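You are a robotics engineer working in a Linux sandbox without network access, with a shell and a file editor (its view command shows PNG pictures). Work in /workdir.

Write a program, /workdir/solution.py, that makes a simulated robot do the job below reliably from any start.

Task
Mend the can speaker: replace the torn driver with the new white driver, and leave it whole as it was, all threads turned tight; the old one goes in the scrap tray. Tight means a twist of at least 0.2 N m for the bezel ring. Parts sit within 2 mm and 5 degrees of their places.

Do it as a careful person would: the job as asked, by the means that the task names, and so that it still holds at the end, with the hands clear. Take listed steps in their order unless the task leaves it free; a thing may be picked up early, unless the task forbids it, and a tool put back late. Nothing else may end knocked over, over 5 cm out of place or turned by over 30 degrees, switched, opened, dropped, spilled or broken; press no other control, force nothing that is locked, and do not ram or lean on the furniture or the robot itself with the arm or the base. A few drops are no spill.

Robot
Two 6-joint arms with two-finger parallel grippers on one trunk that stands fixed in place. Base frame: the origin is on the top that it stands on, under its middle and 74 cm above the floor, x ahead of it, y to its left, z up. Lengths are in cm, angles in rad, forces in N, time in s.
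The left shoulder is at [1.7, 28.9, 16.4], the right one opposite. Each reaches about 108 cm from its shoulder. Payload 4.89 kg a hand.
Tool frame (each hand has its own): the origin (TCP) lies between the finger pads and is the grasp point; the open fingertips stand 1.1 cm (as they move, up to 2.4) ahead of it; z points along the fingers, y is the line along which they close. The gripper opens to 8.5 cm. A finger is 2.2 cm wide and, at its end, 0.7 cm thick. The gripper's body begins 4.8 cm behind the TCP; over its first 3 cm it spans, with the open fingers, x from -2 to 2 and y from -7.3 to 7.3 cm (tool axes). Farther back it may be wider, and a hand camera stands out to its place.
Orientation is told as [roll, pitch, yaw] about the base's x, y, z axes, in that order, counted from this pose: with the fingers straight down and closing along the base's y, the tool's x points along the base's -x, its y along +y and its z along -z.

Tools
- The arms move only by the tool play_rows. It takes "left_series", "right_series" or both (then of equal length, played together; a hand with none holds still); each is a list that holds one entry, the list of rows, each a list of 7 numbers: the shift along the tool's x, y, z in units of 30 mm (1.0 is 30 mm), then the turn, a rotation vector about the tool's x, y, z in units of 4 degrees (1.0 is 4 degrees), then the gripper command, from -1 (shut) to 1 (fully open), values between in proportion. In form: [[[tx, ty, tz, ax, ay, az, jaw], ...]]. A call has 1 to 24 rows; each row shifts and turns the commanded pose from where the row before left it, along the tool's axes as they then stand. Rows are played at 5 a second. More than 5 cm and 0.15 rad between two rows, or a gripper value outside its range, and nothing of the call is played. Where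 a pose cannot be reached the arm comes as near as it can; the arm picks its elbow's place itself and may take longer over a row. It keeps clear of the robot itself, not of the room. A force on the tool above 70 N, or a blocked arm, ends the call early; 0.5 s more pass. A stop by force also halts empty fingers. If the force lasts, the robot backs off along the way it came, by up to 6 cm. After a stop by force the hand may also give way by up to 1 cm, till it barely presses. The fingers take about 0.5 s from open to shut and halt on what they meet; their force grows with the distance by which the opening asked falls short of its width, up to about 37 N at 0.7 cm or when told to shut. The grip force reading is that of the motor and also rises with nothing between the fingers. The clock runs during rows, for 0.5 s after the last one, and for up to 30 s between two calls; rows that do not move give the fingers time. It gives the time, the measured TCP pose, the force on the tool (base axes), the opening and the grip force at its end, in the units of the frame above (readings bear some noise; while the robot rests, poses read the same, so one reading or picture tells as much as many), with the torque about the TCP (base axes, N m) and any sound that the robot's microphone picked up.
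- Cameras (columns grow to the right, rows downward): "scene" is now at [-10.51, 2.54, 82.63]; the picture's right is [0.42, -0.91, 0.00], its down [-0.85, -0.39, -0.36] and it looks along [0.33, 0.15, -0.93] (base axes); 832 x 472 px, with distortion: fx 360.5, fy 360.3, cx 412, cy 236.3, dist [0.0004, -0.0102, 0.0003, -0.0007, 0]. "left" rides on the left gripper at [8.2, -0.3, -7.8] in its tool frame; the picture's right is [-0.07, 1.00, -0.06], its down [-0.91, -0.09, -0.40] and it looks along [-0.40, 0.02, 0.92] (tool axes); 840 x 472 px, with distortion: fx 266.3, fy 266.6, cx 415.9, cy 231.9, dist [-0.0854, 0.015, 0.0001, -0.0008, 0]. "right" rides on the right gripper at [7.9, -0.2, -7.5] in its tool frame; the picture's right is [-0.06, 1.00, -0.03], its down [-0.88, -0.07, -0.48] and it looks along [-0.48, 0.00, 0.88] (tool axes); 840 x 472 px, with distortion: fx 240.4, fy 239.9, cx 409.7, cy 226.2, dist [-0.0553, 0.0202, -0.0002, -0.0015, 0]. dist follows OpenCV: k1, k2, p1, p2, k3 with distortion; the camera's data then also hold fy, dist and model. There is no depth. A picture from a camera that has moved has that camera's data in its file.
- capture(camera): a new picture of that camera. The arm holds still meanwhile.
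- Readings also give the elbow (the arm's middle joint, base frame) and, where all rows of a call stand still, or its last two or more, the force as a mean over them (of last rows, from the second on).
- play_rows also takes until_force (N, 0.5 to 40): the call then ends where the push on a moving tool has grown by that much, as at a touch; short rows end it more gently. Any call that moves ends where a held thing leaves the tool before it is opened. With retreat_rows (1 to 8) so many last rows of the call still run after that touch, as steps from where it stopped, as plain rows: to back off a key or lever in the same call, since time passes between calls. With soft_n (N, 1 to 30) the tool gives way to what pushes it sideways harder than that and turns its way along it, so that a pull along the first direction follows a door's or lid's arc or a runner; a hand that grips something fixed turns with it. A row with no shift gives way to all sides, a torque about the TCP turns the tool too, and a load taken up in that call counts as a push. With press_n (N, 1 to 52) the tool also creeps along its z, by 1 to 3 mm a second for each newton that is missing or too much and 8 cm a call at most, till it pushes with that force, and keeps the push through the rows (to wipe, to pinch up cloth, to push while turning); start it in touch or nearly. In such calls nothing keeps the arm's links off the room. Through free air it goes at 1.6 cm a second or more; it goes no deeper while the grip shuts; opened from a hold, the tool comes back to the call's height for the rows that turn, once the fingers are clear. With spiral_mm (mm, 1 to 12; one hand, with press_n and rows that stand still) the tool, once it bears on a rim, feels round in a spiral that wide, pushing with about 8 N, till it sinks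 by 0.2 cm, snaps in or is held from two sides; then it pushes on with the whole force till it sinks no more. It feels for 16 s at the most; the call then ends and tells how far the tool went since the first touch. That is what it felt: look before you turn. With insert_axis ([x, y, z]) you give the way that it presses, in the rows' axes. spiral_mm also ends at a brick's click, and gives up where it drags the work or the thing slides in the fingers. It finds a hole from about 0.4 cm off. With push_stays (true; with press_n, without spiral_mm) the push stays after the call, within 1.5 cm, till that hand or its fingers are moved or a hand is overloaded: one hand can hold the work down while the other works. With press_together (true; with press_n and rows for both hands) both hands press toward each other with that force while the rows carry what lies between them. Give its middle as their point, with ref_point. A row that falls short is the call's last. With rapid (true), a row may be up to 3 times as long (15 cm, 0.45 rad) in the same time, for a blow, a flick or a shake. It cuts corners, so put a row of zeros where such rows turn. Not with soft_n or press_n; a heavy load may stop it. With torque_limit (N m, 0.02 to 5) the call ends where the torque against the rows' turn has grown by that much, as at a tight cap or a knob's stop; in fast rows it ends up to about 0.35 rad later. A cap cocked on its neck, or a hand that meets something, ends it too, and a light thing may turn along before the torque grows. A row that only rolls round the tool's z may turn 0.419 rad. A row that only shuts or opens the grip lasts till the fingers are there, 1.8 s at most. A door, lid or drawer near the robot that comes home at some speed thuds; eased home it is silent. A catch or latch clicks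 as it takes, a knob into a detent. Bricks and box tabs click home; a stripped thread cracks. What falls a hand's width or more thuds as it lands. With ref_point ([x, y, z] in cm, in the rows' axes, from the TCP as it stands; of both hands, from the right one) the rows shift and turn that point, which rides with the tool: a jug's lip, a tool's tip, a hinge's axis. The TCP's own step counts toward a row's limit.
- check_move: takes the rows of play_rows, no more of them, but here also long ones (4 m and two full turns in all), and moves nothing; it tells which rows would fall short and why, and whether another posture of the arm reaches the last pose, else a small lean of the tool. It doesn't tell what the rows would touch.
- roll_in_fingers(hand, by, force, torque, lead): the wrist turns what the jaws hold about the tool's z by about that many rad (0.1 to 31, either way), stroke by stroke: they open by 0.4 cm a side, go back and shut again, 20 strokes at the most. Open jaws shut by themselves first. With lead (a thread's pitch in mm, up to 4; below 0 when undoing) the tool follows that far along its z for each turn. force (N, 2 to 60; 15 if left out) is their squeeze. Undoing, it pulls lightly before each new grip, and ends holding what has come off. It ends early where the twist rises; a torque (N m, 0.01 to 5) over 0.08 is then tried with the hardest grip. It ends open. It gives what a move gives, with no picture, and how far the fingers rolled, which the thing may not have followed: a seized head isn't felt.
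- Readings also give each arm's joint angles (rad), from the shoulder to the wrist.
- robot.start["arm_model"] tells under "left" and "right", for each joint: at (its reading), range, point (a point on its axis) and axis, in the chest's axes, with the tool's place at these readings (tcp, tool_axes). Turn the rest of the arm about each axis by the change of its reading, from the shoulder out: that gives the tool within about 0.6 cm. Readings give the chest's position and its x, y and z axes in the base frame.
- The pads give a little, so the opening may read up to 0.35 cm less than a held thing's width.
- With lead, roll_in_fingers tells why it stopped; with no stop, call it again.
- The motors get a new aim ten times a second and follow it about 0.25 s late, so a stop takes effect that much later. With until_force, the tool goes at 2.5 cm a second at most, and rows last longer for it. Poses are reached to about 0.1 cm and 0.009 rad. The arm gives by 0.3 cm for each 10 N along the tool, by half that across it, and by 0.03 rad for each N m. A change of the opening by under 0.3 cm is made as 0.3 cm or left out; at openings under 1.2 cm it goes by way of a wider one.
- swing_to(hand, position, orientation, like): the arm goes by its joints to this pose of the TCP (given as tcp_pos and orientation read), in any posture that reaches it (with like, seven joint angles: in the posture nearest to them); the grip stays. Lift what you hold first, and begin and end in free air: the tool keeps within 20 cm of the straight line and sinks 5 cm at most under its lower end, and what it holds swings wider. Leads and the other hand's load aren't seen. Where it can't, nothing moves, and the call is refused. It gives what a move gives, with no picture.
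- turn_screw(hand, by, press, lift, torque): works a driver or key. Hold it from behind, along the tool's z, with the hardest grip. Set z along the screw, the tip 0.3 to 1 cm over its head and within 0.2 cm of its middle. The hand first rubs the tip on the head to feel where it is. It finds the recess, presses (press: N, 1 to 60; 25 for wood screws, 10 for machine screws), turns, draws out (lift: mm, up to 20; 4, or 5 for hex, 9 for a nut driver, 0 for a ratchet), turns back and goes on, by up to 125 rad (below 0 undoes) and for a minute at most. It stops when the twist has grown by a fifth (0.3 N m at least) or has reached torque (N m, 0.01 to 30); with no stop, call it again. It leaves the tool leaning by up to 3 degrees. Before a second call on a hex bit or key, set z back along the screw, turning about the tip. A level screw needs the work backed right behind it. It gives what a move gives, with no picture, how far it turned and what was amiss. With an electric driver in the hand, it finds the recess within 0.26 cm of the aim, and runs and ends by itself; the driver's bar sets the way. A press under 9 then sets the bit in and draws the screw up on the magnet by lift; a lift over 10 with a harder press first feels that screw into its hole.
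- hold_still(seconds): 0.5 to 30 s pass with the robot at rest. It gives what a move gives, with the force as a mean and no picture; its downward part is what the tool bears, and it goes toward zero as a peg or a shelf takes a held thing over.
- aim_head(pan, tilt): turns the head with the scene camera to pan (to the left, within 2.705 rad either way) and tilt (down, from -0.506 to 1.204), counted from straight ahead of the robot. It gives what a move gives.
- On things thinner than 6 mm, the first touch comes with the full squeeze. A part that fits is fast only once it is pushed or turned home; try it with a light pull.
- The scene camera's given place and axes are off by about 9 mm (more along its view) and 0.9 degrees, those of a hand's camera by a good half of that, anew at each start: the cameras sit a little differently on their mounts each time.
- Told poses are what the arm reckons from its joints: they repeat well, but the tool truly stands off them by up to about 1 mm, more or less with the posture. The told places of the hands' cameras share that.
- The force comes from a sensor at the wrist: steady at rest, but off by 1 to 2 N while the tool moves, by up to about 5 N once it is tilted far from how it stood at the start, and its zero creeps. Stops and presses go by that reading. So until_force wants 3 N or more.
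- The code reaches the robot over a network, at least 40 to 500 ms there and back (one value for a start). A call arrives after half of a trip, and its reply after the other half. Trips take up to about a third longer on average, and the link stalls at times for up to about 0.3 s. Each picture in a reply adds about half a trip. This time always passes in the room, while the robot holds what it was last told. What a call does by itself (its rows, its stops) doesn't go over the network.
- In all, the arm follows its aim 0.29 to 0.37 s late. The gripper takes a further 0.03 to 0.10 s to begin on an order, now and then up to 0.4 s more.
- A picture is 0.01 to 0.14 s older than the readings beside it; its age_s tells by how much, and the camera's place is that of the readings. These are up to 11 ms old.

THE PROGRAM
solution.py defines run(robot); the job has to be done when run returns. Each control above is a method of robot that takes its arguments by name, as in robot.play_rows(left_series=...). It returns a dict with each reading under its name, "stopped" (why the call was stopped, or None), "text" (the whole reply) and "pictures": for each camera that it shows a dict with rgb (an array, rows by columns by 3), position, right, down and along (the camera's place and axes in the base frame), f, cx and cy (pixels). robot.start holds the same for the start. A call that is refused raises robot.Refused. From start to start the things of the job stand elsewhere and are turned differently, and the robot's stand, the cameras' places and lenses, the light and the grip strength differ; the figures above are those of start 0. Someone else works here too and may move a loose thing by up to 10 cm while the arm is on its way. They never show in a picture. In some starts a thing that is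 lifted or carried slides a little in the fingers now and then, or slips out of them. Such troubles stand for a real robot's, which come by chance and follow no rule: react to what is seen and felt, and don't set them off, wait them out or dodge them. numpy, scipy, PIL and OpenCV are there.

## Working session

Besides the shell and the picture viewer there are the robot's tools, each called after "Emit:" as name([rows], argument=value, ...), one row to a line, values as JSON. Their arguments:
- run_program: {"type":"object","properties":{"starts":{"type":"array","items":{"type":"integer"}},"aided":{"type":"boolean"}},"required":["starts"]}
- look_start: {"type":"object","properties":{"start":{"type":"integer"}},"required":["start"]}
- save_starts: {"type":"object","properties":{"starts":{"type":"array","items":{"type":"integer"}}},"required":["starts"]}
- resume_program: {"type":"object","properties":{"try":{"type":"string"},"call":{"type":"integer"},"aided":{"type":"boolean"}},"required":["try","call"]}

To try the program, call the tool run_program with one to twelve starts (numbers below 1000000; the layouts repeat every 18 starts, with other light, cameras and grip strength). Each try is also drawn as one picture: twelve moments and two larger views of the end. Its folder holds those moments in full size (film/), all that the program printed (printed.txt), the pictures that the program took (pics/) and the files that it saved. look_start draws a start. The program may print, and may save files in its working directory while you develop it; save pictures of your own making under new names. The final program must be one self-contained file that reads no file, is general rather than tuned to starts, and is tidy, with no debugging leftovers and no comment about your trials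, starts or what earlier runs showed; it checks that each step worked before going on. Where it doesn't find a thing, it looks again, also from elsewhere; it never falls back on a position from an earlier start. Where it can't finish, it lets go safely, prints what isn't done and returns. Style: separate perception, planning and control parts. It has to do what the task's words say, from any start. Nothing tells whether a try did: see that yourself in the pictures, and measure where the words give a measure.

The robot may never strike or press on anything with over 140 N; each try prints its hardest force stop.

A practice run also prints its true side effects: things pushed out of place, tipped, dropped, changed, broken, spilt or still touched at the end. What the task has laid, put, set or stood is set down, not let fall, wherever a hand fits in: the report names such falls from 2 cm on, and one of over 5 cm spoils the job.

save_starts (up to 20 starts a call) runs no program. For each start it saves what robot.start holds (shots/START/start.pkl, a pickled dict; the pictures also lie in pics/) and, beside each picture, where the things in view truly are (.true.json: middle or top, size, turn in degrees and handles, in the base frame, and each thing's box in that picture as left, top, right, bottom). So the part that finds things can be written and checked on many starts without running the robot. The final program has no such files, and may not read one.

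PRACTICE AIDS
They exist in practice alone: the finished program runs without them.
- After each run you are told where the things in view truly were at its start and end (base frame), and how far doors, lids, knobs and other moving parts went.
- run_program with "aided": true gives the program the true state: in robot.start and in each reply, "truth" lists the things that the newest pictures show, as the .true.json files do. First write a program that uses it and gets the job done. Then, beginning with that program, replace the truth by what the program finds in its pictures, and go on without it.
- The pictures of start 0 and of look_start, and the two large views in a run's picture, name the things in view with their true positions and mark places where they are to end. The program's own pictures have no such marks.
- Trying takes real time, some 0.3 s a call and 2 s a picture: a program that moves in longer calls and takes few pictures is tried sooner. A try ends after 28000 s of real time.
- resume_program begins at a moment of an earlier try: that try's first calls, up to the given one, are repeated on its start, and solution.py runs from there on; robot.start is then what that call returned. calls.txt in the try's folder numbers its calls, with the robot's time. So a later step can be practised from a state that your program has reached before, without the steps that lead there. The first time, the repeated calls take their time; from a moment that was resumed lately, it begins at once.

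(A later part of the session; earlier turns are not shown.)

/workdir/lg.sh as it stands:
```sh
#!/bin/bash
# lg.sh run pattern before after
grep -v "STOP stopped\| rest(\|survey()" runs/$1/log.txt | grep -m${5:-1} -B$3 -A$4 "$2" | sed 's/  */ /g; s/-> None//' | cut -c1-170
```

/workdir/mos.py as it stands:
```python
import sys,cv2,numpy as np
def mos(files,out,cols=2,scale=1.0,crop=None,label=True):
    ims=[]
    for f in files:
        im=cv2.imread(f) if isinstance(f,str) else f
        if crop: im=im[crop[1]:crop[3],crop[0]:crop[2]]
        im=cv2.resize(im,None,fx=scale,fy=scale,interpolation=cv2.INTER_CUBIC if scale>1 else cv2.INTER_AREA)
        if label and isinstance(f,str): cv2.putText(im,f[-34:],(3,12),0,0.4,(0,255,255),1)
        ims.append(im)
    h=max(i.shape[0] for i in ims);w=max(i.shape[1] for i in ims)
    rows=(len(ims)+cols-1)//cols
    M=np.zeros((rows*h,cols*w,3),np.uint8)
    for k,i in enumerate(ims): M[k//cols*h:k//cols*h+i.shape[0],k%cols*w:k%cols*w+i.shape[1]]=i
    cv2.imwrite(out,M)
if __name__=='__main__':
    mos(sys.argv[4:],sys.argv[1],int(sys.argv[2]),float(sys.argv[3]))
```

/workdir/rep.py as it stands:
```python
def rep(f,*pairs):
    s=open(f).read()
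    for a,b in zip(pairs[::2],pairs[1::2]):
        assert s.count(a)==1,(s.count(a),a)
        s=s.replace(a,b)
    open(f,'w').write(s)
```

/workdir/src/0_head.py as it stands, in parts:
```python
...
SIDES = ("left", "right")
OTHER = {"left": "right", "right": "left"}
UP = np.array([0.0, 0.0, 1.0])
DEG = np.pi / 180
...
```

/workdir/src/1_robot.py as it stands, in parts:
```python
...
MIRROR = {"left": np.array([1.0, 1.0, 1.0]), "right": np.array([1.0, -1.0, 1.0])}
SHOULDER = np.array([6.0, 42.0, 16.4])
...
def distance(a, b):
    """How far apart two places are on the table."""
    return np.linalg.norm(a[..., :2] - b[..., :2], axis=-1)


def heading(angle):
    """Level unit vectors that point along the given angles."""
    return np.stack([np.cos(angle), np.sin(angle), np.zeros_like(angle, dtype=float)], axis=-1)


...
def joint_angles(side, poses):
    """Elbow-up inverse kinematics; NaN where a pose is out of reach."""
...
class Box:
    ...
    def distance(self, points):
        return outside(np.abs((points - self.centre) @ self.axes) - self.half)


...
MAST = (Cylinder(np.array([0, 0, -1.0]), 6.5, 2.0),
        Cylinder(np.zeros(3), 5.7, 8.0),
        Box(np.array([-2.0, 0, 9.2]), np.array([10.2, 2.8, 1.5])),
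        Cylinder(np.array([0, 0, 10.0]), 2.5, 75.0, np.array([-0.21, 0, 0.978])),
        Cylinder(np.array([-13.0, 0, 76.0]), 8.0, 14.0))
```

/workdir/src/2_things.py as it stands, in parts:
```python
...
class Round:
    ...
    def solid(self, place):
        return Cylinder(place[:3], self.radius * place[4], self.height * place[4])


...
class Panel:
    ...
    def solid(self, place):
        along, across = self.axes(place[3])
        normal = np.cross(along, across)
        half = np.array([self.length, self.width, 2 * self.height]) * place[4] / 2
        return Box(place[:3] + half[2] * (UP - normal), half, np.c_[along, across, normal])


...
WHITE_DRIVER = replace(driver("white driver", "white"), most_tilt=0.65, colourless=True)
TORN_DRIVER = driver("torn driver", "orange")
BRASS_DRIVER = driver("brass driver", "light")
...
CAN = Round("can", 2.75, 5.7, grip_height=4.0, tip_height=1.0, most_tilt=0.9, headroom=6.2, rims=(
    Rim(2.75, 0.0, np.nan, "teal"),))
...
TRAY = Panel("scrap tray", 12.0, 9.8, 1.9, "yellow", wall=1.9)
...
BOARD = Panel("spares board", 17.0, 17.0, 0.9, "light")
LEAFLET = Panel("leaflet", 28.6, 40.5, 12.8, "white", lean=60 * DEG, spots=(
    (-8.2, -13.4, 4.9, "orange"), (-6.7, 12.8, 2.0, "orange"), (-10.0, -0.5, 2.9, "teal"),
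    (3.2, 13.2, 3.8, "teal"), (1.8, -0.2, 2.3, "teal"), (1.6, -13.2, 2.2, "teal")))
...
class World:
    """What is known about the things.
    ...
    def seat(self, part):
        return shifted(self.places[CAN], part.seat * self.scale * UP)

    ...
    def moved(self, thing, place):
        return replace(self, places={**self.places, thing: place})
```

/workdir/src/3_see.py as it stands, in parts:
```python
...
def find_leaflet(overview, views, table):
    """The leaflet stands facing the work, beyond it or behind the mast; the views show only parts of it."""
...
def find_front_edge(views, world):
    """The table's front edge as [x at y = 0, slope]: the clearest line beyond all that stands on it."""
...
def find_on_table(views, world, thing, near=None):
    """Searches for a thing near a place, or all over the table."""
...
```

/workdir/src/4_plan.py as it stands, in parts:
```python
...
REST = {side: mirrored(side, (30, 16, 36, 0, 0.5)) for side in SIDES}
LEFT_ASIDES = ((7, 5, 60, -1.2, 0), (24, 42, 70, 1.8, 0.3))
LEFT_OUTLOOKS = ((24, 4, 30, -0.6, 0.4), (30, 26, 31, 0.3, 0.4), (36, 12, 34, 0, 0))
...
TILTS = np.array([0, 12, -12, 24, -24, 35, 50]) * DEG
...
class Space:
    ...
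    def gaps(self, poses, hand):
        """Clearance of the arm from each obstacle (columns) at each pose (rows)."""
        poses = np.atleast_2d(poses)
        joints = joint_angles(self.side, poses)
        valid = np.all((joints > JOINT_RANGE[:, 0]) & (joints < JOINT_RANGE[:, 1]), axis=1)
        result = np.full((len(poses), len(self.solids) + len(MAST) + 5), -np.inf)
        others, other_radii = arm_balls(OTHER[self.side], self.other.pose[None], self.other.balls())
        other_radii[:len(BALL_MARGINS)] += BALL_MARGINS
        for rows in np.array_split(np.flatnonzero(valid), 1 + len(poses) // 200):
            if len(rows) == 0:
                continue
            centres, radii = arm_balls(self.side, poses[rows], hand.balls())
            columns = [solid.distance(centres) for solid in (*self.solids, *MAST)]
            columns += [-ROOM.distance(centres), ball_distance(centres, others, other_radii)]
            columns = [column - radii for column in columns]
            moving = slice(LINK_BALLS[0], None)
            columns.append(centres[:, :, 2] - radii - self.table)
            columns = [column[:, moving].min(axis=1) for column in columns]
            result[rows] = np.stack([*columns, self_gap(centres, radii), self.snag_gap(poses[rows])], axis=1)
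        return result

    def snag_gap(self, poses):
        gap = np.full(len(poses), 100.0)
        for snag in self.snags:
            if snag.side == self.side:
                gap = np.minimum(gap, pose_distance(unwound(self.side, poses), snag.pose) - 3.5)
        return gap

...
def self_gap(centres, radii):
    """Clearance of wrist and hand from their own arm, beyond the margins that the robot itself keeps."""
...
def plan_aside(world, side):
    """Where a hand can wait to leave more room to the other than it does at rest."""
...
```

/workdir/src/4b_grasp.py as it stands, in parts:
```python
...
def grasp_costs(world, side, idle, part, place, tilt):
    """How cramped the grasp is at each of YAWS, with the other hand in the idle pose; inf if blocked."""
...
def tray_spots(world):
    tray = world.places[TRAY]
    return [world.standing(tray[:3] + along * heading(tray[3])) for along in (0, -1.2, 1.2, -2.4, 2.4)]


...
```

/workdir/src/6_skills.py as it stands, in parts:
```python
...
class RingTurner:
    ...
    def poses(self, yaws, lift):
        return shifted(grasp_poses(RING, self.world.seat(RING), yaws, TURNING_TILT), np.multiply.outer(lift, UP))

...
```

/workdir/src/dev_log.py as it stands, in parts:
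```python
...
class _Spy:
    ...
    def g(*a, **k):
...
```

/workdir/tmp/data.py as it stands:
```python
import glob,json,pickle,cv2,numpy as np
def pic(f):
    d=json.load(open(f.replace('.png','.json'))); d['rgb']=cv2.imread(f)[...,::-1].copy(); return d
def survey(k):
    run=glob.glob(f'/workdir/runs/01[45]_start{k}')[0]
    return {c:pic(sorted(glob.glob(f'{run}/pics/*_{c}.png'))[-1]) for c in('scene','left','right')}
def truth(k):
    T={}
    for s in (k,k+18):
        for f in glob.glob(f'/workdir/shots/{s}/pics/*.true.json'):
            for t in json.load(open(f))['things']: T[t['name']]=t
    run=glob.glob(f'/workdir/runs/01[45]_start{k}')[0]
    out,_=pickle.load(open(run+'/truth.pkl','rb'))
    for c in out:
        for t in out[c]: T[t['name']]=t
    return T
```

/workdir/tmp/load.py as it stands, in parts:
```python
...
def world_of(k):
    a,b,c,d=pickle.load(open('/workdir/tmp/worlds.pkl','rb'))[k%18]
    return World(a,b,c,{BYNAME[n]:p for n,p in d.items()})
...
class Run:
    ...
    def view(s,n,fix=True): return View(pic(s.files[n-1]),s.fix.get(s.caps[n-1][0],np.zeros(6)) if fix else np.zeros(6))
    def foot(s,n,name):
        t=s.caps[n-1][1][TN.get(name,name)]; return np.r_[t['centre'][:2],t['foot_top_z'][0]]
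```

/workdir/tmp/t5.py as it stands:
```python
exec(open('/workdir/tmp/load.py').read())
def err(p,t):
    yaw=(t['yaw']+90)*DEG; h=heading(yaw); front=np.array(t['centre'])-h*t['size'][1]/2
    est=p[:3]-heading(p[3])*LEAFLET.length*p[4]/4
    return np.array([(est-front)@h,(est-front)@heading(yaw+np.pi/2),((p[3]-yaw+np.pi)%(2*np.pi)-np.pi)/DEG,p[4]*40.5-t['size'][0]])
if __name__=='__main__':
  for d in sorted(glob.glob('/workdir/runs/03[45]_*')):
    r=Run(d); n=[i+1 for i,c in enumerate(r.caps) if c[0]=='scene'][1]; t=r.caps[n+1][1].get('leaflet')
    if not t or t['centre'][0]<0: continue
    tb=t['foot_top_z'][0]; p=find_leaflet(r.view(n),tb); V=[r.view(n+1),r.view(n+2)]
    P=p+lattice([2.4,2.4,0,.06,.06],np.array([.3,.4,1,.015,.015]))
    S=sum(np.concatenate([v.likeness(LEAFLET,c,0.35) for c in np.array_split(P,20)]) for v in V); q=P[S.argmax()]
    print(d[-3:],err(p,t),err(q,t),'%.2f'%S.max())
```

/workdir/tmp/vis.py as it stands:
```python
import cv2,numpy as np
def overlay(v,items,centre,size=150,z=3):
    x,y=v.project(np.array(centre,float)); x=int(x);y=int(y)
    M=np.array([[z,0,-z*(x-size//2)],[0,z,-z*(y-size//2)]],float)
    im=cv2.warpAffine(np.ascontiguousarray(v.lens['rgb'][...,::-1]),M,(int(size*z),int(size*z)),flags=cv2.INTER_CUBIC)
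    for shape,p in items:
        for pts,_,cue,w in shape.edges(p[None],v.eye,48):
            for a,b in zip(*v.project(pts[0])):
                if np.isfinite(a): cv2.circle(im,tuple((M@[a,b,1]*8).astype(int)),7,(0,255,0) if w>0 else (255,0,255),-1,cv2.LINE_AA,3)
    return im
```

```bash
cd /workdir && cat src/3_see.py; cat tmp/load.py tmp/t2.py tmp/tw.py
```

```text
# ======================================================================================
# Perception
# ======================================================================================

LIKELY, CERTAIN = 0.35, 0.6


def colour_cues(rgb):
    """Maps that rise by about one or more across the edge of a thing of that colour."""
    red, green, blue = cv2.split(np.log(rgb + 8))
    light = (red + green + blue) / 3
    redness = np.log(np.maximum(rgb[..., 0] - rgb[..., 1], 0) + 10)
    return {"orange": np.minimum(red - green, green - blue) / 0.5 + redness,
            "teal": (np.minimum(green, blue) - red) / 0.4,
            "yellow": (green - blue - np.abs(red - green)) / 0.4,
            "light": light / 0.4,
            "white": (2 * blue - light) / 0.5,
            "any": cv2.GaussianBlur(cv2.merge([light, 3 * (red - green), 3 * (green - blue)]), (0, 0), 1.0) / 0.06}


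class View:
    """A picture with its camera; `fix` is the mount's error as a turn and a shift in camera axes."""

    def __init__(self, picture, fix=np.zeros(6)):
        self.lens = picture
        self.rgb = cv2.GaussianBlur(np.asarray(picture["rgb"], np.float32), (0, 0), 0.6)
        self.cues = colour_cues(self.rgb)
        told_axes = np.array([picture["right"], picture["down"], picture["along"]], float).T
        self.axes = told_axes @ Rotation.from_rotvec(fix[:3]).as_matrix()
        self.eye = np.array(picture["position"], float) + told_axes @ fix[3:]

    def project(self, points):
        x, y, depth = np.moveaxis(((points - self.eye) @ self.axes).astype(np.float32), -1, 0)
        depth = np.where(depth > 0.35 * np.hypot(x, y), depth, np.float32(np.nan))
        x, y = x / depth, y / depth
        k1, k2, p1, p2, k3 = map(float, self.lens.get("dist", np.zeros(5)))
        r2 = x * x + y * y
        stretch = 1 + r2 * (k1 + r2 * (k2 + r2 * k3)) + 2 * (p1 * y + p2 * x)
        return (self.lens["cx"] + self.lens["f"] * (x * stretch + p2 * r2),
                self.lens["cy"] + self.lens.get("fy", self.lens["f"]) * (y * stretch + p1 * r2))

    def sample(self, image, points):
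        """The image's values at the points; NaN where they are out of the picture."""
        columns, rows = (np.nan_to_num(pixels, nan=-9).astype(np.float32) for pixels in self.project(points))
        return cv2.remap(image, columns, rows, cv2.INTER_LINEAR, borderValue=(np.nan,) * 3)

    def change(self, image, points, step):
        return self.sample(image, points - step) - self.sample(image, points + step)

    def contrast(self, cue, points, step):
        """From -1 to 1: how the cue falls across an edge, or for "any" how edge-like the picture is there."""
        across = self.change(self.cues[cue], points, step)
        if cue != "any":
            return np.tanh(across)
        along = self.change(self.cues[cue], points, np.cross(UP, step))
        return (dot(across, across) - dot(along, along)) / (dot(across, across) + dot(along, along) + 1)

    def likeness(self, shape, places, reach):
        """For each place, how well the colours on both sides of the shape's edges agree: up to 1."""
        total = weights = 0
        for points, outward, cue, weight in shape.edges(places, self.eye, 32):
            total += weight * np.nan_to_num(self.contrast(cue, points, reach * outward)).mean(axis=1)
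            weights += abs(weight) * np.isfinite(points[..., 2]).mean(axis=1)
        return total / np.maximum(weights, 1e-6)

    def stain(self, shape, place):
        """How much yellower than under any lamp the rim of a white or grey shape would be at this place."""
        if isinstance(shape, Panel) or not shape.colourless:
            return 0.0
        rim = 0.92 * shape.radius * heading(np.linspace(0, 2 * np.pi, 40)) + shape.rims[0].far * UP
        red, _, blue = np.nan_to_num(self.sample(self.rgb, place[:3] + place[4] * rim[None]))[0].T + 8
        return max(np.median(np.log(red / blue)) - 0.27, 0.0)


def lattice(spread, step):
    """All combinations of whole steps within plus or minus the spread."""
    counts = np.floor(np.asarray(spread) / step + 1e-6)
    axes = [np.arange(-count, count + 1) for count in counts]
    return np.stack(np.meshgrid(*axes, indexing="ij"), axis=-1).reshape(-1, len(counts)) * step


def scan(view, shape, guess, spread, reach):
    """Likeness of the shape on a lattice of places round the guess."""
    step = reach * np.array([1, 1, 1, 1 / shape.radius, 0.5 / shape.radius])
    places = guess + lattice(spread, step)
    chunks = np.array_split(places, 1 + len(places) // 1000)
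    return places, np.concatenate([view.likeness(shape, chunk, reach) for chunk in chunks])


def peaks(places, scores, count):
    """The best few places that lie well apart."""
    for _ in range(count):
        best = places[np.argmax(scores)]
        yield best
        scores = np.where(distance(places, best) < 3, -np.inf, scores)


def match(view, shape, guess, spread, reach):
    places, scores = scan(view, shape, guess, spread, reach)
    return places[np.argmax(scores)], scores.max()


def edge_offsets(view, shape, place, window):
    """Points of the shape's sharp edges, their outward directions and how far out each edge shows."""
    steps = np.linspace(-window, window, 41)
    pixel = 0.7 * np.linalg.norm(place[:3] + shape.height * UP - view.eye) / view.lens["f"]
    found = []
    for points, outward, cue, weight in shape.edges(place[None], view.eye, 120):
        probes, step = points[0][:, None] + steps[:, None] * outward[:, None], pixel * outward[:, None]
        agrees = 0 if cue == "any" else np.tanh(3 * weight * view.change(view.cues[cue], probes, step))
        strength = np.nan_to_num(np.linalg.norm(view.change(view.rgb, probes, step), axis=-1) * (1 + agrees))
        best = strength.argmax(axis=1)
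        clear = (strength.max(axis=1) > 12) & (best > 0) & (best < len(steps) - 1)
        found.append((points[0][clear], outward[clear], steps[best[clear]]))
    return [np.concatenate(column) for column in zip(*found)]


def pinpoint(view, shape, place, free_height=False):
    """Fits a round shape to the sharp edges near it; also tells how many edge points agree."""
    for window in (0.3, 0.18, 0.12):
        points, outward, offsets = edge_offsets(view, shape, place, window)
        rays = points - view.eye
        slopes = np.c_[outward[:, :2], -free_height * dot(outward, rays) / rays[:, 2]]
        shift = np.zeros(3)
        for tolerance in np.geomspace(window, 0.025, 8):
            weights = 1 / (1 + ((offsets - slopes @ shift) / tolerance) ** 2)
            shift = np.linalg.solve(slopes.T * weights @ slopes + 0.01 * np.eye(3), slopes.T * weights @ offsets)
        place = shifted(place, shift)
    return place, np.sum(np.abs(offsets - slopes @ shift) < 0.05)


def look(view, shape, place, spread=1.0, free_height=False):
    """A round shape's exact place if it shows near the given one, else None."""
    place, score = match(view, shape, place, [spread, spread, spread * free_height, 0, 0], 0.16)
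    return pinpoint(view, shape, place, free_height)[0] if score > LIKELY else None


def is_hidden(view, places, solids):
    """For each place, whether a solid stands on it or close before it in the line of sight."""
    rays = view.eye - places[:, :3]
    probes = places[:, :3] + np.array([0.5, 2.0, 4.0, 6.0])[:, None, None] * rays / rays[:, 2:]
    return sum((solid.distance(probes).min(axis=0) < 0.5 for solid in solids), np.zeros(len(places))) > 0


def find(views, shape, guess, spread, least_score, solids=()):
    """Searches an area, except where the solids hide it, and blends the views that show the shape."""
    flat = isinstance(shape, Panel)
    coarse, fine = (1.2, 0.45) if flat else (0.3, 0.2)
    nearby = [2.4, 2.4, 0, flat * 1.4 / shape.radius, 0.07 if flat else 0.1]
    best_score, best_fits = least_score, None
    for view in views:
        places, scores = scan(view, shape, guess, spread, coarse)
        likely = scores > 0.3 * least_score
        scores[likely] *= ~is_hidden(view, places[likely], solids)
        for peak in peaks(places, scores, 1 if flat else 5):
            fits = []
            for other in views:
                place, score = match(other, shape, peak, nearby, fine)
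                fits.append((place, score * ~is_hidden(other, place[None], solids)[0] - 2 * other.stain(shape, place)))
            if max(score for _, score in fits) > best_score:
                best_score, best_fits = max(score for _, score in fits), fits
    if best_fits is None:
        return None
    return np.mean([place for place, score in best_fits if score > 0.75 * best_score], axis=0)


def find_leaflet(overview, views, table):
    """The leaflet stands facing the work, beyond it or behind the mast; the views show only parts of it."""
    for x, yaw in ((38.0, 0.0), (-20.0, np.pi)):
        place = find([overview], LEAFLET, np.array([x, 0, table, yaw, 1]), [15, 25, 0, 0.6, 0], 0.25)
        if place is not None:
            for reach in (0.7, 0.3):
                places = place + lattice([5, 5, 0, 2, 2], 1) * reach * [1, 1, 0, 0.04, 0.04]
                place = places[np.argmax(sum(view.likeness(LEAFLET, places, reach) for view in views))]
            return place
    return None


def find_front_edge(views, world):
    """The table's front edge as [x at y = 0, slope]: the clearest line beyond all that stands on it."""
    lines = np.array([35.0, 0.0]) + lattice([25, 0.4], np.array([0.5, 0.02]))
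    for thing, place in world.places.items():
        lines = lines[lines @ [1, place[1]] > min(place[0] + 0.6 * thing.radius, 55)]
    ys = np.linspace(-35, 35, 60)
    points = np.stack(np.broadcast_arrays(lines[:, :1] + lines[:, 1:] * ys, ys, world.table), axis=-1)
    contrast = 0
    for view in views:
        before, beyond = (np.log(view.sample(view.rgb, points + [step, 0, 0]) + 8) for step in (-1.5, 1.5))
        change = np.nan_to_num(before - beyond)
        tint = change - 0.75 * change.mean(axis=-1, keepdims=True)
        contrast += np.linalg.norm(np.median(tint, axis=1), axis=-1)
    return lines[np.argmax(contrast)]


def find_on_table(views, world, thing, near=None):
    """Searches for a thing near a place, or all over the table."""
    shape = world.shape(thing)
    middle, spread = ((15, 0), (24, 45)) if near is None else (near[:2], (15, 15))
    if isinstance(shape, Panel):
        return find(views, shape, np.r_[middle, world.table, 0, 1], [*spread, 0, np.pi / 2, 0], CERTAIN)
    solids = [*MAST, *world.solids(without=(thing, TRAY, BOARD))]
    place = find(views, shape, np.r_[middle, world.table + 0.3, 0, world.scale], [*spread, 0, 0, 0.07], CERTAIN, solids)
    return None if place is None else world.standing(place)


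def find_in_tray(views, world):
    """Where something dark lies in the tray, whichever way up; None if the tray is empty."""
    tray = TRAY.solid(world.places[TRAY])
    points = tray.centre + lattice([*tray.half[:2] - 1.3, 0], 0.25) @ tray.axes.T
    shades = [np.nan_to_num(view.sample(view.rgb, points[None]))[0, :, 1] for view in views]
    dark = np.all([shade < 0.5 * np.percentile(shade, 70) for shade in shades], axis=0)
    return world.standing(points[dark].mean(axis=0)) if dark.mean() > 0.04 else None


def is_in_place(views, world, thing):
    """Whether the thing still shows where it was seen or left last."""
    if thing not in world.places:
        return False
    reach, least = (0.45, CERTAIN) if isinstance(thing, Panel) else (0.2, LIKELY)
    return any(match(view, world.shape(thing), world.places[thing], [0.6, 0.6, 0, 0, 0], reach)[1] > least
               for view in views)


def sighting(view, shape, place):
    """What solve_mounts needs to know of one picture of the whole speaker; None if it does not show."""
    place = look(view, shape, place, 2.9, free_height=True)
    if place is None:
        return None
    return view.eye, view.axes, ((place[:3] - view.eye) / place[4] + shape.height * UP) @ view.axes


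def solve_mounts(sightings, top, scale):
    """The hand cameras' mount errors, with the speaker's top and scale, from each hand's sightings.

    A sighting is the camera's told place and axes and the top as seen in these axes at scale 1.
    """
    def misfit(unknown):
        hands = unknown[4:].reshape(2, 3, 3)
        terms = [(hands / np.array([[0.008], [0.5], [0.06]])).ravel()]
        for side, (turn, shift, arm_error) in zip(SIDES, hands):
            for eye, axes, seen in sightings[side]:
                error = ((unknown[:3] + arm_error - eye) @ axes - shift) @ Rotation.from_rotvec(turn).as_matrix()
                error -= unknown[3] * seen
                depth_error = seen * (error @ seen) / (seen @ seen)
                terms.append((error - 0.75 * depth_error) / (0.002 * np.linalg.norm(seen)))
        return np.concatenate(terms)

    result = least_squares(misfit, np.r_[top, scale, np.zeros(18)], loss="soft_l1")
    if min(map(len, sightings.values())) < 4 or np.sum(np.abs(result.fun) > 10) > 3:
        raise Failure("the pictures of the speaker do not agree")
    return dict(zip(SIDES, result.x[4:].reshape(2, 9)[:, :6])), result.x[:3], result.x[3]


import sys,time,glob; sys.path[:0]=['/workdir/tmp','/workdir']
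from data import *
from mos import mos
from vis import overlay
for _f in sorted(glob.glob('/workdir/src/[0-9]*.py')): exec(compile(open(_f).read(),_f,'exec'))
np.set_printoptions(precision=2,suppress=True,linewidth=200)
BYNAME={t.name:t for t in (TRAY,BOARD,CAN,WHITE_DRIVER,BRASS_DRIVER,LEAFLET,RING,GRILLE,TORN_DRIVER)}
def world_of(k):
    a,b,c,d=pickle.load(open('/workdir/tmp/worlds.pkl','rb'))[k%18]
    return World(a,b,c,{BYNAME[n]:p for n,p in d.items()})
TN={'can':'can speaker','grille':'domed grille','brass driver':'full-range driver'}
class Run:
    def __init__(s,d):
        s.d=d if d.startswith('/') else '/workdir/runs/'+d; s.looks,s.caps=pickle.load(open(s.d+'/looks.pkl','rb'))[:2]
        s.files=[f for f in sorted(glob.glob(s.d+'/pics/*.png')) if not f.split('/')[-1].startswith('000')]
        s.files=s.files[len(s.files)-len(s.caps):]
        s.fix={}
        for l in s.looks:
            p=json.load(open(s.files[l['n']-1].replace('.png','.json'))); A=np.array([p['right'],p['down'],p['along']]).T
            s.fix[s.caps[l['n']-1][0]]=np.r_[Rotation.from_matrix(A.T@l['axes']).as_rotvec(),A.T@(l['eye']-p['position'])]
    def view(s,n,fix=True): return View(pic(s.files[n-1]),s.fix.get(s.caps[n-1][0],np.zeros(6)) if fix else np.zeros(6))
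    def foot(s,n,name):
        t=s.caps[n-1][1][TN.get(name,name)]; return np.r_[t['centre'][:2],t['foot_top_z'][0]]
exec(open('tmp/load.py').read())
def sc(c): return 'None' if c is None else '%s%s t%d %d>%d c%.1f'%(c.side[0],'*' if c.idle[2]>50 else '',round(c.tilt/DEG),round(c.yaw_from/DEG),round(c.yaw_to/DEG),c.cost)
def sv(v): return 'None' if v is None else '%s t%d y%d [%d] c%.1f'%(v.holder[0],round(v.tilt/DEG),round(v.yaw/DEG),round((v.high-v.low)/DEG),v.cost)
for k in (map(int,sys.argv[1:]) if sys.argv[1:] else range(18)):
    w=world_of(k); t=time.time(); w.places.pop(BRASS_DRIVER,None)
    c=plan_work_spot(w); s='move '+sc(c)
    if c: s+=str(c.target[:2]); w=w.moved(CAN,c.target)
    v=plan_vise(w)
    print(k,world_of(k).places[CAN][:2],s,'vise',sv(v),'| torn',sc(plan_carry(replace(w,stack=[TORN_DRIVER]),TORN_DRIVER,tray_spots(w))),'| white',sc(plan_carry(replace(w,stack=[]),WHITE_DRIVER,[w.seat(WHITE_DRIVER)])),'%.1f'%(time.time()-t))
    w0=world_of(k); n=[]
    for side in SIDES:
        sp=Space(side,w0.table,w0.solids(),Hand(plan_aside(w0,OTHER[side])),[]); n.append(len(plan_viewpoints(sp,Hand(REST[side]),w0.places[CAN][:3]+7.7*UP,12)))
    print('      views',n,'feel',*[sc(plan_carry(replace(w,stack=MENDED[:i+1],places={a:b for a,b in w.places.items() if a is not WHITE_DRIVER}),p,[w.seat(p)],tilts=np.zeros(1))) for i,p in enumerate(MENDED) if i!=1])
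import sys,glob,re
for d in sorted(glob.glob('/workdir/runs/%s_*'%sys.argv[1])):
    L=open(d+'/log.txt').read().split('\n'); out=[]; feel=[]; last=None; inf=False
    for l in L:
        if 'firm_up(' in l: out.append('|')
        m=re.search(r'#(\d+) +twist\(\) -> (\S+)',l)
        if m and m[1]!=last: out.append('%d'%round(100*float(m[2]))); last=m[1]
        if 'feel_top()' in l: inf=True
        m=re.search(r'#\d+ +-> (-?\d\.\d\d) *$',l)
        if m and inf: feel.append(m[1]); inf=False
    print(d[-12:].split('start')[1],' '.join(out),' feel',*feel,'| seats',sum('check_grip(' in l for l in L),'strokes',sum(' stroke(' in l for l in L),'short',sum('SHORT' in l for l in L), *{l.split('SOUND')[1][:60] for l in L if 'SOUND' in l})
```

```bash
cd /workdir && ./lg.sh 035_start122 FAIL 25 12; echo; ./lg.sh 035_start116 "fit(grille" 0 70
```

```text
 124.8 #48 go(left [12.98 2.12 13.45 0.26 0.21])  
 124.8 #49 sight(can)
 124.8 #49 look can pic 24 moved [ 0.01 -0.02 0. ] err [0.02 0.02 0.07] score 0.81
 136.2 #55 shut_on(left can)  w 6.12 [10.53 1.43 5.09 0.26 0.21] [ 0.1 -0.4 0.2]
 137.7 #56 move(can Carry(left t12 15>15 [17. 4. -0.13]))
 137.7 #56 set_down(Carry(left t12 15>15 [17. 4. -0.13]))
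 137.7 #56 go(right [ 30. -16. 36. -0. 0.5])  
 139.5 #57 go(left [17.11 4.01 6.79 0.26 0.21])  
 147.6 #62 touch(left 3.13) -> 5.10 F[-0.7 -1.1 2.9] M[ 0.22 -0.03 0.01]
 147.6 #62 lower([17.11 4.01 5.09 0.26 0.21]) -> 0.01 
 147.6 #62 let_go()
 155.2 #66 go(left [30. 16. 36. 0. 0.5])  
 156.7 #67 go(right [ 30. -16. 36. -0. 0.5])  
 156.7 #68 truth can speaker [17.0, 3.9, 3.0] yaw 97.0 tilt 0
 156.7 #68 truth domed grille [17.0, 3.9, 7.4] yaw 97.0 tilt 0
 156.7 #68 truth bezel ring [17.0, 3.9, 6.8] yaw 97.0 tilt 0
 156.7 #69 note_places([. .] [scrap tray spares board can]) -> [] 
 156.7 #69 take_off_ring()
 156.7 #69 Vise(left t63 y15 -30..60)
 156.7 #69 close_in()
 156.7 #69 reach_for(left can 0.26 1.10)
 163.1 #71 go(left [20.16 4.75 13.06 0.26 1.1 ])  
 163.1 #72 sight(can)
 163.1 #72 look can pic 27 moved [-0.02 -0. 0. ] err [0.06 0.02 0.07] score 0.92
 173.1 #76 shut_on(left can)  w 6.05 [17.73 4.1 2.65 0.26 1.1 ] [ 0.5 -3.5 2. ]
 174.4 #77 FAIL go(right [16.81 3.86 11.39 0.26 -0.35]) there is no clear way for the right hand
 174.4 #77 recover()
 174.4 #77 note_loss()
 174.4 #77 -> False 
 174.4 #77 withdraw()
 174.4 #77 back_off(left)
 188.0 #80 go(left [30. 16. 36. 0. 0.5])  
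 189.4 #81 back_off(right)
 189.4 #81 go(right [ 30. -16. 36. -0. 0.5])  
 190.7 #84 note_places([. .] [scrap tray spares board can]) -> [] 
 190.7 #84 take_off_ring()
 190.7 #84 Vise(left t63 y15 -30..60)
 190.7 #84 close_in()

 412.5 #234 fit(grille)
 412.5 #234 planned(grille [[20.87 3.88 5.85 -0. 0.99]] [[13. 4. -0.29 0. 0.99] [13. 2. -0.29 0. 0.99] [13. 6. -0.29 0. 0.99]]) -> Carry(right t0 0>0 [20.87 3.88 5.85]) 
 412.5 #234 take(Carry(right t0 0>0 [20.87 3.88 5.85]) grille)
 412.5 #234 go(left [30. 16. 36. 0. 0.5])  
 412.5 #234 reach_for(right grille 0.00 0.00)
 418.5 #236 go(right [21.56 16. 8.5 0. 0. ])  
 418.5 #237 sight(grille)
 418.5 #237 look grille pic 43 moved [0.03 0.02 0. ] err [-0.01 0.02 0.11] score 0.83
 426.0 #242 shut_on(right grille)  w 4.63 [19.08 16. 2.89 -0. 0. ] [-0.7 0. 1.2]
 427.5 #243 seat(Carry(right t0 0>0 [20.87 3.88 5.85]))
 429.8 #244 go(right [23.36 3.86 13.73 0. 0. ])  
 429.8 #245 truth domed grille [23.4, 3.9, 11.6] yaw -101.0 tilt 0
 429.8 #245 check_grip()
 429.8 #245 look grille pic 44 moved [-0.14 -0.02 -0.22] err [-0.12 0.01 0.29] score 0.63
 429.8 #245 look grille pic 44 moved [-0.24 -0.03 0. ] err [-0.22 -0.01 0.51] score 0.58
 429.8 #245 sight(can)
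 429.8 #245 look can pic 44 moved [0.05 0.01 0. ] err [ 0.02 -0.01 0.11] score 0.91
 435.1 #248 touch(right 2.75) -> 8.76 F[-0.6 -1.2 5.8] M[0.07 0.03 0.04]
 435.1 #248 lower([21.15 3.91 8.13 0. 0. ]) -> 0.63 
 436.5 #249 FAIL seat(Carry(right t0 0>0 [20.87 3.88 5.85])) the right hand was held up (stopped in row 3 (right hand): the held thing left the tool; the commanded pose i
 436.5 #249 recover()
 436.5 #249 note_loss()
 436.5 #249 -> True 
 436.5 #249 withdraw()
 436.5 #249 back_off(right)
 439.9 #251 go(right [ 30. -16. 36. -0. 0.5])  
 441.5 #252 back_off(left)
 441.5 #252 go(left [30. 16. 36. 0. 0.5])  
 441.5 #253 truth domed grille [21.2, 2.6, 6.5] yaw -100.0 tilt 8
 441.5 #254 found grille pic 45 None err 
 441.5 #254 note_places([. .] [scrap tray spares board can]) -> [grille] 
 445.6 #255 go(left [24. 4. 30. -0.6 0.4])  
 445.6 #256 found grille pic 47 None err 
 445.6 #256 note_places([.] [grille]) -> [grille] 
 448.0 #257 go(left [30. 16. 36. 0. 0.5])  
 449.7 #258 go(right [24. -4. 30. 0.6 0.4])  
 449.7 #259 found grille pic 48 None err 
 449.7 #259 note_places([.] [grille]) -> [grille] 
 452.1 #260 go(right [ 30. -16. 36. -0. 0.5])  
 453.4 #261 go(left [30. 26. 31. 0.3 0.4])  
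 453.4 #262 found grille pic 49 None err 
 453.4 #262 note_places([.] [grille]) -> [grille] 
 455.4 #263 go(left [30. 16. 36. 0. 0.5])  
 456.7 #264 go(right [ 30. -26. 31. -0.3 0.4])  
 456.7 #265 found grille pic 50 None err 
 456.7 #265 note_places([.] [grille]) -> [grille] 
 458.7 #266 go(right [ 30. -16. 36. -0. 0.5])  
 460.2 #267 go(left [36. 12. 34. 0. 0.])  
 460.2 #268 found grille pic 51 None err 
 460.2 #268 note_places([.] [grille]) -> [grille] 
 462.4 #269 go(left [30. 16. 36. 0. 0.5])  
 463.9 #270 go(right [ 36. -12. 34. -0. 0.])  
 463.9 #271 found grille pic 52 None err 
 463.9 #271 note_places([.] [grille]) -> [grille] 
 466.1 #272 go(right [ 30. -16. 36. -0. 0.5])  
 466.1 #272 note_on_can([. .] grille)
 466.1 #272 -> True 
 466.1 #272 note_places([. .] []) -> [] 
 466.1 #272 fit(grille)
 466.1 #272 planned(grille [[20.92 3.89 5.85 -0. 0.99]] [[13. 4. -0.29 0. 0.99] [13. 2. -0.29 0. 0.99] [13. 6. -0.29 0. 0.99]]) -> Carry(left t0 0>0 [20.92 3.89 5.85]) 
 466.1 #272 take(Carry(left t0 0>0 [20.92 3.89 5.85]) grille)
 466.1 #272 go(right [ 30. -16. 36. -0. 0.5])  
 466.1 #272 reach_for(left grille 0.00 0.00)
 470.2 #274 go(left [23.72 2.39 13.73 0. 0. ])  
 470.2 #275 sight(grille)
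 470.2 #275 look grille pic 53 moved [ 0.02 0.28 -0.16] err [0.04 0.07 0.3 ] score 0.74
 476.0 #278 shut_on(left grille)  w 4.72 [21.25 2.71 8.11 0. 0. ] [-0.4 -0.5 4.3]
 477.5 #279 seat(Carry(left t0 0>0 [20.92 3.89 5.85]))
 478.7 #280 go(left [23.43 3.93 13.87 0. 0. ])  
 478.7 #281 truth domed grille [23.4, 3.9, 12.3] yaw -101.0 tilt 8
 478.7 #281 check_grip()
```

```bash
cd /workdir && cat tmp/t3.py tmp/t6.py; ls runs | awk -F_ '{print $1}' | uniq -c | tr '\n' ' '; nproc
```

```text
exec(open('tmp/load.py').read())
for k in range(18):
    S=survey(k); T=truth(k); w=World(); V=[View(S[c]) for c in SIDES]; t0=time.time()
    lf=find_leaflet(View(S['scene']),0)
    if lf is not None: w.places[LEAFLET]=lf
    out=[]
    for th in (TRAY,BOARD,CAN,WHITE_DRIVER,BRASS_DRIVER):
        p=find_on_table(V,w,th); t=T.get(TN.get(th.name,th.name))
        if p is None: out.append(th.name[:6]+' none'+(' (true %s)'%t['centre'][:2] if t else '')); continue
        w.places[th]=p
        s=max(match(v,w.shape(th),p,[.9,.9,0,0,0],.45 if isinstance(th,Panel) else .2)[1] for v in V)
        out.append('%s %.2f %s'%(th.name[:6],s,(p[:2]-t['centre'][:2]).round(1) if t else 'AT %s'%p[:2]))
    t=T.get('full-range driver')
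    if t: out.append('imp W%.2f T%.2f'%tuple(max(match(v,sh,np.r_[t['centre'][:2],.3,0,1.03],[2.4,2.4,0,0,.07],.2)[1] for v in V) for sh in (WHITE_DRIVER,TORN_DRIVER)))
    print(k,*out,'%.0fs'%(time.time()-t0))
exec(open('/workdir/tmp/t5.py').read().split("if __name__")[0])
for d in sorted(glob.glob('/workdir/runs/03[45]_*')):
    r=Run(d); n=[i+1 for i,c in enumerate(r.caps) if c[0]=='scene'][1]; t=r.caps[-1][1].get('leaflet')
    if not t: continue
    t=next(c[1]['leaflet'] for c in r.caps if 'leaflet' in c[1])
    tb=t['foot_top_z'][0]; V=[r.view(n+1),r.view(n+2)]; t0=time.time(); p=find_leaflet(r.view(n),V,tb)
    print(d[-3:],t['centre'][0],err(p,t),'%.2f'%sum(v.likeness(LEAFLET,p[None],.3)[0] for v in V),'%.1f'%(time.time()-t0))
      1 002       1 003       1 004       1 005       1 006       1 007       1 008       1 009       1 010       1 012       1 013       9 014       9 015       4 016       8 017       8 018       1 019       1 020       1 021       1 022       1 023       1 024       4 025       1 026       1 027       1 028       1 029       1 030       1 031       1 032       2 033       8 034      12 035 2
```

```bash
cd /workdir && cat > tmp/t3.py <<'EOF'
exec(open('tmp/load.py').read())
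W={}
for d in sorted(glob.glob('/workdir/runs/03[45]_*')):
    k=int(d.split('start')[1]); r=Run(d); n=[i+1 for i,c in enumerate(r.caps) if c[0]=='scene'][1]
    l=[x for x in r.looks if x['n']>n and x['name']=='can']
    if not l: print(k,'nolook'); g=np.array([0,0,r.foot(n+2,'can')[2],0,1.05])
    else: g=l[0]['guess']
    w=World(g[2],g[4]); V=[r.view(n+1),r.view(n+2)]
    w.places[LEAFLET]=find_leaflet(r.view(n),V,w.table)
    for th in (TRAY,BOARD,CAN,WHITE_DRIVER,BRASS_DRIVER):
        p=find_on_table(V,w,th)
        if p is not None: w.places[th]=p
    w.front_edge=find_front_edge([r.view(n)]+V,w)
    W[k]=W[k%18]=(w.table,w.scale,w.front_edge,{t.name:p for t,p in w.places.items()})
    print(k,k%18,w.scale.round(2),len(w.places),w.places[LEAFLET])
pickle.dump(W,open('tmp/worlds.pkl','wb'))
EOF
cp tmp/worlds.pkl tmp/worlds_old.pkl; python3 tmp/t3.py; sed -i 's/\[k%18\]$/[k]/' tmp/load.py; grep -n worlds tmp/load.py
```

```text
104 14 1.11 5 [-13.25  -8.9   -0.22   3.26   0.96]
105 15 0.99 6 [34.35 -3.65 -0.6  -0.1   0.99]
106 16 1.11 5 [-14.8    0.65  -0.32   2.93   1.  ]
107 17 1.07 5 [43.05  4.7  -0.71 -0.28  0.99]
108 0 1.02 6 [-16.75  -4.95  -0.01   3.18   0.98]
109 1 0.98 6 [-19.4    4.2   -0.47   2.88   1.03]
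110 2 0.98 5 [42.35 10.85 -0.41  0.04  0.96]
111 3 1.05 5 [44.2   6.25 -0.03 -0.09  1.01]
112 4 1.02 6 [-19.05   0.9   -0.52   3.33   1.  ]
113 5 1.13 6 [-15.2    9.1   -0.1    3.01   1.  ]
114 6 1.02 6 [-13.8   -0.65  -0.66   3.02   1.  ]
115 7 1.09 5 [40.3  15.   -0.77 -0.27  1.03]
116 8 0.99 5 [38.    6.   -0.29 -0.15  1.02]
117 9 0.97 5 [34.8   5.05 -0.7  -0.09  1.04]
118 10 1.01 5 [-16.75  -4.75  -0.57   3.08   1.  ]
119 11 1.14 6 [ 36.6  -10.8   -0.25  -0.16   1.03]
120 nolook
120 12 1.05 5 [31.05 -1.45 -0.7   0.02  0.97]
121 13 1.11 6 [-13.5    8.35  -0.1    3.16   0.97]
122 14 1.11 5 [-13.6   -8.65  -0.13   3.27   0.96]
123 15 0.99 6 [34.2  -3.6  -0.64 -0.11  0.99]
9:    a,b,c,d=pickle.load(open('/workdir/tmp/worlds.pkl','rb'))[k]
```

```bash
cd /workdir && cat > tmp/t7.py <<'EOF'
exec(open('tmp/load.py').read())
for k in (104,122,121,113,106,114):
    w=world_of(k); s=LEAFLET.solid(w.places[LEAFLET])
    for side in SIDES:
        pans=np.arange(0,1.8,0.15)
        ends=(SHOULDER+15*np.cross(heading(-pans),UP))*MIRROR[side]
        print(k,side,(s.distance(ends)-7.5).round(1))
print(joint_angles('left',REST['left'][None]))
EOF
python3 tmp/t7.py; time python3 tmp/t2.py 104 122 121 113 120 117
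```

```text
104 left [18.9 17.5 16.5 15.9 15.8 16.2 17.1 18.4 20.  21.9 24.  26.2]
104 right [9.3 7.4 5.5 3.7 2.1 0.9 0.4 0.8 1.9 3.6 5.6 7.8]
122 left [19.1 17.7 16.7 16.1 15.9 16.3 17.1 18.4 20.  21.9 23.9 26.1]
122 right [9.5 7.5 5.6 3.8 2.3 1.2 0.8 1.2 2.3 4.  6.  8.1]
121 left [11.7  9.8  7.9  6.1  4.5  3.3  2.7  2.9  3.7  5.1  7.   9. ]
121 right [17.  15.7 14.7 14.2 14.1 14.6 15.6 17.  18.7 20.6 22.8 25. ]
113 left [10.6  8.6  6.7  4.8  3.2  1.8  1.   1.   1.8  3.3  5.1  7.2]
113 right [19.7 18.3 17.2 16.5 16.2 16.5 17.2 18.4 19.9 21.7 23.7 25.9]
106 left [10.3  8.5  7.   5.9  5.3  5.3  6.   7.2  8.8 10.7 12.8 15. ]
106 right [17.1 15.4 13.8 12.5 11.6 11.1 11.3 11.9 13.1 14.6 16.5 18.5]
114 left [11.3  9.6  8.2  7.1  6.6  6.7  7.4  8.6 10.2 12.1 14.2 16.4]
114 right [14.8 12.9 11.3 10.   9.1  8.7  8.8  9.6 10.8 12.5 14.4 16.5]
[[ 0.32 -0.14  1.63  1.01  1.42  0.28]]
104 [10.6  1.3] move l t12 15>15 c2.1[17.  2.] vise r t63 y-60 [90] c1.8 | torn l t12 -80>-80 c3.1 | white l* t-12 -45>-45 c2.8 80.6
      views [12, 5] feel l t0 0>0 c0.8 l t0 0>0 c0.8
122 [10.5  1.5] move l t12 20>20 c2.1[17.  2.] vise r t63 y-65 [90] c1.8 | torn r* t12 120>120 c3.0 | white l* t-12 -45>-45 c2.7 72.9
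      views [12, 5] feel l t0 0>0 c0.8 l t0 0>0 c0.8
121 [ 3.1 11.3] move r* t12 20>20 c2.7[15.  8.] vise l t63 y50 [90] c1.8 | torn r* t0 -5>-5 c1.7 | white l* t12 5>5 c2.4 28.1
      views [10, 12] feel r t0 0>0 c0.8 r t0 0>0 c0.8
113 [13.2  2.4] move r t0 -15>-25 c1.0[17.  2.] vise l t63 y15 [90] c1.8 | torn r* t0 -50>-50 c1.7 | white r t0 0>0 c1.0 9.8
      views [12, 12] feel r t0 0>0 c0.8 r t0 0>0 c0.8
120 [13.5  3.3] move l t0 -20>-20 c1.0[17.  4.] vise r t58 y-75 [70] c2.5 | torn l* t0 0>0 c1.5 | white r t0 5>5 c1.0 9.6
      views [12, 12] feel l t0 0>0 c0.8 l t0 0>0 c0.8
117 [ 9.6 -7.4] move l t0 90>80 c1.6[19.  2.] vise l t63 y65 [70] c2.3 | torn l* t0 0>0 c1.5 | white l t0 30>30 c0.9 14.7
      views [12, 12] feel l t0 0>0 c0.8 l t0 0>0 c0.8
real	3m44.191s
user	3m26.322s
sys	0m11.014s
```

```bash
cd /workdir && python3 - <<'EOF'
from rep import rep
rep('src/4_plan.py',
'''        result = np.full((len(poses), len(self.solids) + len(MAST) + 5), -np.inf)''',
'''        result = np.full((len(poses), len(self.solids) + len(MAST) + 6), -np.inf)''',
'''            result[rows] = np.stack([*columns, self_gap(centres, radii), self.snag_gap(poses[rows])], axis=1)
        return result
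''',
'''            columns += [self_gap(centres, radii), self.sweep_gap(joints[rows, 0]), self.snag_gap(poses[rows])]
            result[rows] = np.stack(columns, axis=1)
        return result

    def sweep_gap(self, pans):
        """Clearance of the upper arm's root as it swings from rest to each angle of the first joint."""
        swept = np.linspace(REST_PAN, pans, 8, axis=1)
        roots = (SHOULDER + 15 * np.cross(heading(-swept), UP)) * MIRROR[self.side]
        return np.min([solid.distance(roots).min(axis=1) for solid in (*self.solids, *MAST[:1])], axis=0) - 8.7
''',
'''LEFT_ASIDES =''','''REST_PAN = joint_angles("left", REST["left"][None])[0, 0]
LEFT_ASIDES =''')
EOF
(python3 tmp/t2.py 104 113 > tmp/a.txt &  python3 tmp/t2.py 122 121 > tmp/b.txt; wait; cat tmp/a.txt tmp/b.txt)
```

```text
104 [10.6  1.3] move l t12 15>15 c2.1[17.  2.] vise r t63 y-60 [90] c1.8 | torn l t12 -80>-80 c3.1 | white l* t-12 -45>-45 c2.8 67.7
      views [12, 3] feel l t0 0>0 c0.8 l t0 0>0 c0.8
113 [13.2  2.4] move r t0 -15>-25 c1.0[17.  2.] vise l t63 y15 [90] c1.8 | torn r* t0 -50>-50 c1.7 | white r t0 0>0 c1.0 9.7
      views [12, 12] feel r t0 0>0 c0.8 r t0 0>0 c0.8
122 [10.5  1.5] move None vise None | torn None | white l* t12 45>10 c3.0 340.8
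      views [12, 5] feel l t0 -170>-170 c1.8 l t0 -165>-165 c1.6
121 [ 3.1 11.3] move r* t12 20>20 c2.7[15.  8.] vise l t63 y50 [90] c1.8 | torn r* t0 -5>-5 c1.7 | white l* t12 5>5 c2.7 33.2
      views [10, 12] feel r t0 0>0 c0.8 r t0 0>0 c0.8
```

```bash
cd /workdir && cat > tmp/t7.py <<'EOF'
exec(open('tmp/load.py').read())
def sc(c): return 'None' if c is None else '%s%s t%d %d>%d c%.1f'%(c.side[0],'*' if c.idle[2]>50 else '',round(c.tilt/DEG),round(c.yaw_from/DEG),round(c.yaw_to/DEG),c.cost)
for k in (104,122):
    w=world_of(k); print({t.name:p for t,p in w.places.items()}, w.front_edge)
    w=w.moved(CAN,np.r_[17,2,w.places[CAN][2:]]); w.stack=[TORN_DRIVER]
    for side in SIDES:
        for idle in (REST[OTHER[side]],plan_aside(w,OTHER[side])):
            for tilt in TILTS[:3]:
                c=grasp_costs(w,side,idle,TORN_DRIVER,w.seat(TORN_DRIVER),tilt)
                print(k,side,idle[2],round(tilt/DEG),'from',np.isfinite(c).sum(),'to',[ (np.isfinite(c).sum()) for c in [grasp_costs(w,side,idle,TORN_DRIVER,t,tilt) for t in tray_spots(w)]])
EOF
python3 tmp/t7.py; ls runs/035_start122/pics | head -30
```

```text
{'leaflet': array([-13.25,  -8.9 ,  -0.22,   3.26,   0.96]), 'scrap tray': array([ 7.05, 15.15, -0.22, -1.39,  1.01]), 'spares board': array([ 12.15, -25.65,  -0.22,  -1.4 ,   0.94]), 'can': array([10.6 ,  1.3 , -0.22,  0.  ,  1.11]), 'white driver': array([  4.5 , -26.1 ,   0.68,   0.  ,   1.11])} [31.  -0.1]
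104 left 36.0 0 from 67 to [np.int64(0), np.int64(0), np.int64(0), np.int64(0), np.int64(0)]
104 left 36.0 12 from 59 to [np.int64(0), np.int64(0), np.int64(0), np.int64(0), np.int64(6)]
104 left 36.0 -12 from 67 to [np.int64(0), np.int64(0), np.int64(0), np.int64(0), np.int64(0)]
104 left 70.0 0 from 67 to [np.int64(0), np.int64(0), np.int64(0), np.int64(0), np.int64(0)]
104 left 70.0 12 from 59 to [np.int64(0), np.int64(0), np.int64(0), np.int64(0), np.int64(6)]
104 left 70.0 -12 from 67 to [np.int64(0), np.int64(0), np.int64(0), np.int64(0), np.int64(0)]
104 right 36.0 0 from 0 to [np.int64(0), np.int64(0), np.int64(0), np.int64(0), np.int64(0)]
104 right 36.0 12 from 0 to [np.int64(0), np.int64(0), np.int64(0), np.int64(0), np.int64(0)]
104 right 36.0 -12 from 0 to [np.int64(0), np.int64(0), np.int64(0), np.int64(0), np.int64(0)]
104 right 60.0 0 from 0 to [np.int64(0), np.int64(0), np.int64(0), np.int64(0), np.int64(0)]
104 right 60.0 12 from 0 to [np.int64(0), np.int64(0), np.int64(0), np.int64(0), np.int64(0)]
104 right 60.0 -12 from 0 to [np.int64(0), np.int64(0), np.int64(0), np.int64(0), np.int64(0)]
{'leaflet': array([-13.6 ,  -8.65,  -0.13,   3.27,   0.96]), 'scrap tray': array([ 6.6 , 15.38, -0.13, -1.39,  1.01]), 'spares board': array([ 12.07, -25.42,  -0.13,  -1.4 ,   0.94]), 'can': array([10.5 ,  1.5 , -0.13,  0.  ,  1.11]), 'white driver': array([  4.5 , -25.8 ,   0.77,   0.  ,   1.11])} [30.5  -0.12]
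122 left 36.0 0 from 67 to [np.int64(0), np.int64(0), np.int64(0), np.int64(0), np.int64(0)]
122 left 36.0 12 from 58 to [np.int64(0), np.int64(0), np.int64(0), np.int64(0), np.int64(0)]
122 left 36.0 -12 from 67 to [np.int64(0), np.int64(0), np.int64(0), np.int64(0), np.int64(0)]
122 left 70.0 0 from 67 to [np.int64(0), np.int64(0), np.int64(0), np.int64(0), np.int64(0)]
122 left 70.0 12 from 58 to [np.int64(0), np.int64(0), np.int64(0), np.int64(0), np.int64(0)]
122 left 70.0 -12 from 67 to [np.int64(0), np.int64(0), np.int64(0), np.int64(0), np.int64(0)]
122 right 36.0 0 from 0 to [np.int64(0), np.int64(0), np.int64(0), np.int64(0), np.int64(0)]
122 right 36.0 12 from 0 to [np.int64(0), np.int64(0), np.int64(0), np.int64(0), np.int64(0)]
122 right 36.0 -12 from 0 to [np.int64(0), np.int64(0), np.int64(0), np.int64(0), np.int64(0)]
122 right 60.0 0 from 0 to [np.int64(0), np.int64(0), np.int64(0), np.int64(0), np.int64(0)]
122 right 60.0 12 from 0 to [np.int64(0), np.int64(0), np.int64(0), np.int64(0), np.int64(0)]
122 right 60.0 -12 from 0 to [np.int64(0), np.int64(0), np.int64(0), np.int64(0), np.int64(0)]
000_left.json
000_left.png
000_right.json
000_right.png
000_scene.json
000_scene.png
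007_scene.json
007_scene.png
008_left.json
008_left.png
009_right.json
009_right.png
010_left.json
010_left.png
012_right.json
012_right.png
016_left.json
016_left.png
018_left.json
018_left.png
021_left.json
021_left.png
023_left.json
023_left.png
026_left.json
026_left.png
029_left.json
029_left.png
037_right.json
037_right.png
```

View /workdir/runs/035_start122/pics/007_scene.png

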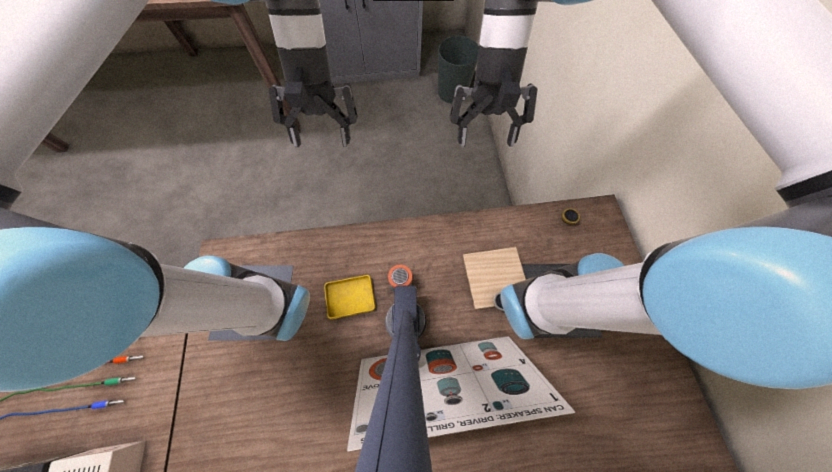

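```bash
cd /workdir && grep "planned\|Vise" runs/034_start104/log.txt | sed 's/.*->//' | cut -c1-100; cat runs/034_start104/printed.txt
```

```text
 105.8 #66   Vise(right t63 y-60 -105..-15)
 Carry(left t-20 -15>-100 [21.   10.   -0.22]) 
 Carry(left t0 -30>-30 [19.   -6.   -0.22]) 
 Carry(left t0 -20>-20 [ 7.47 12.79  0.18]) 
 Carry(left* t-24 -30>-30 [16.88  1.86  4.11]) 
 Carry(left t0 -30>-30 [16.96  1.89  6.66]) 
 Carry(left t0 20>20 [16.96  1.83  5.44]) 
 473.0 #279   Vise(right t63 y-60 -105..-15)
 Carry(left t12 15>15 [10.48  1.3  -0.22]) 
The speaker is mended.
```

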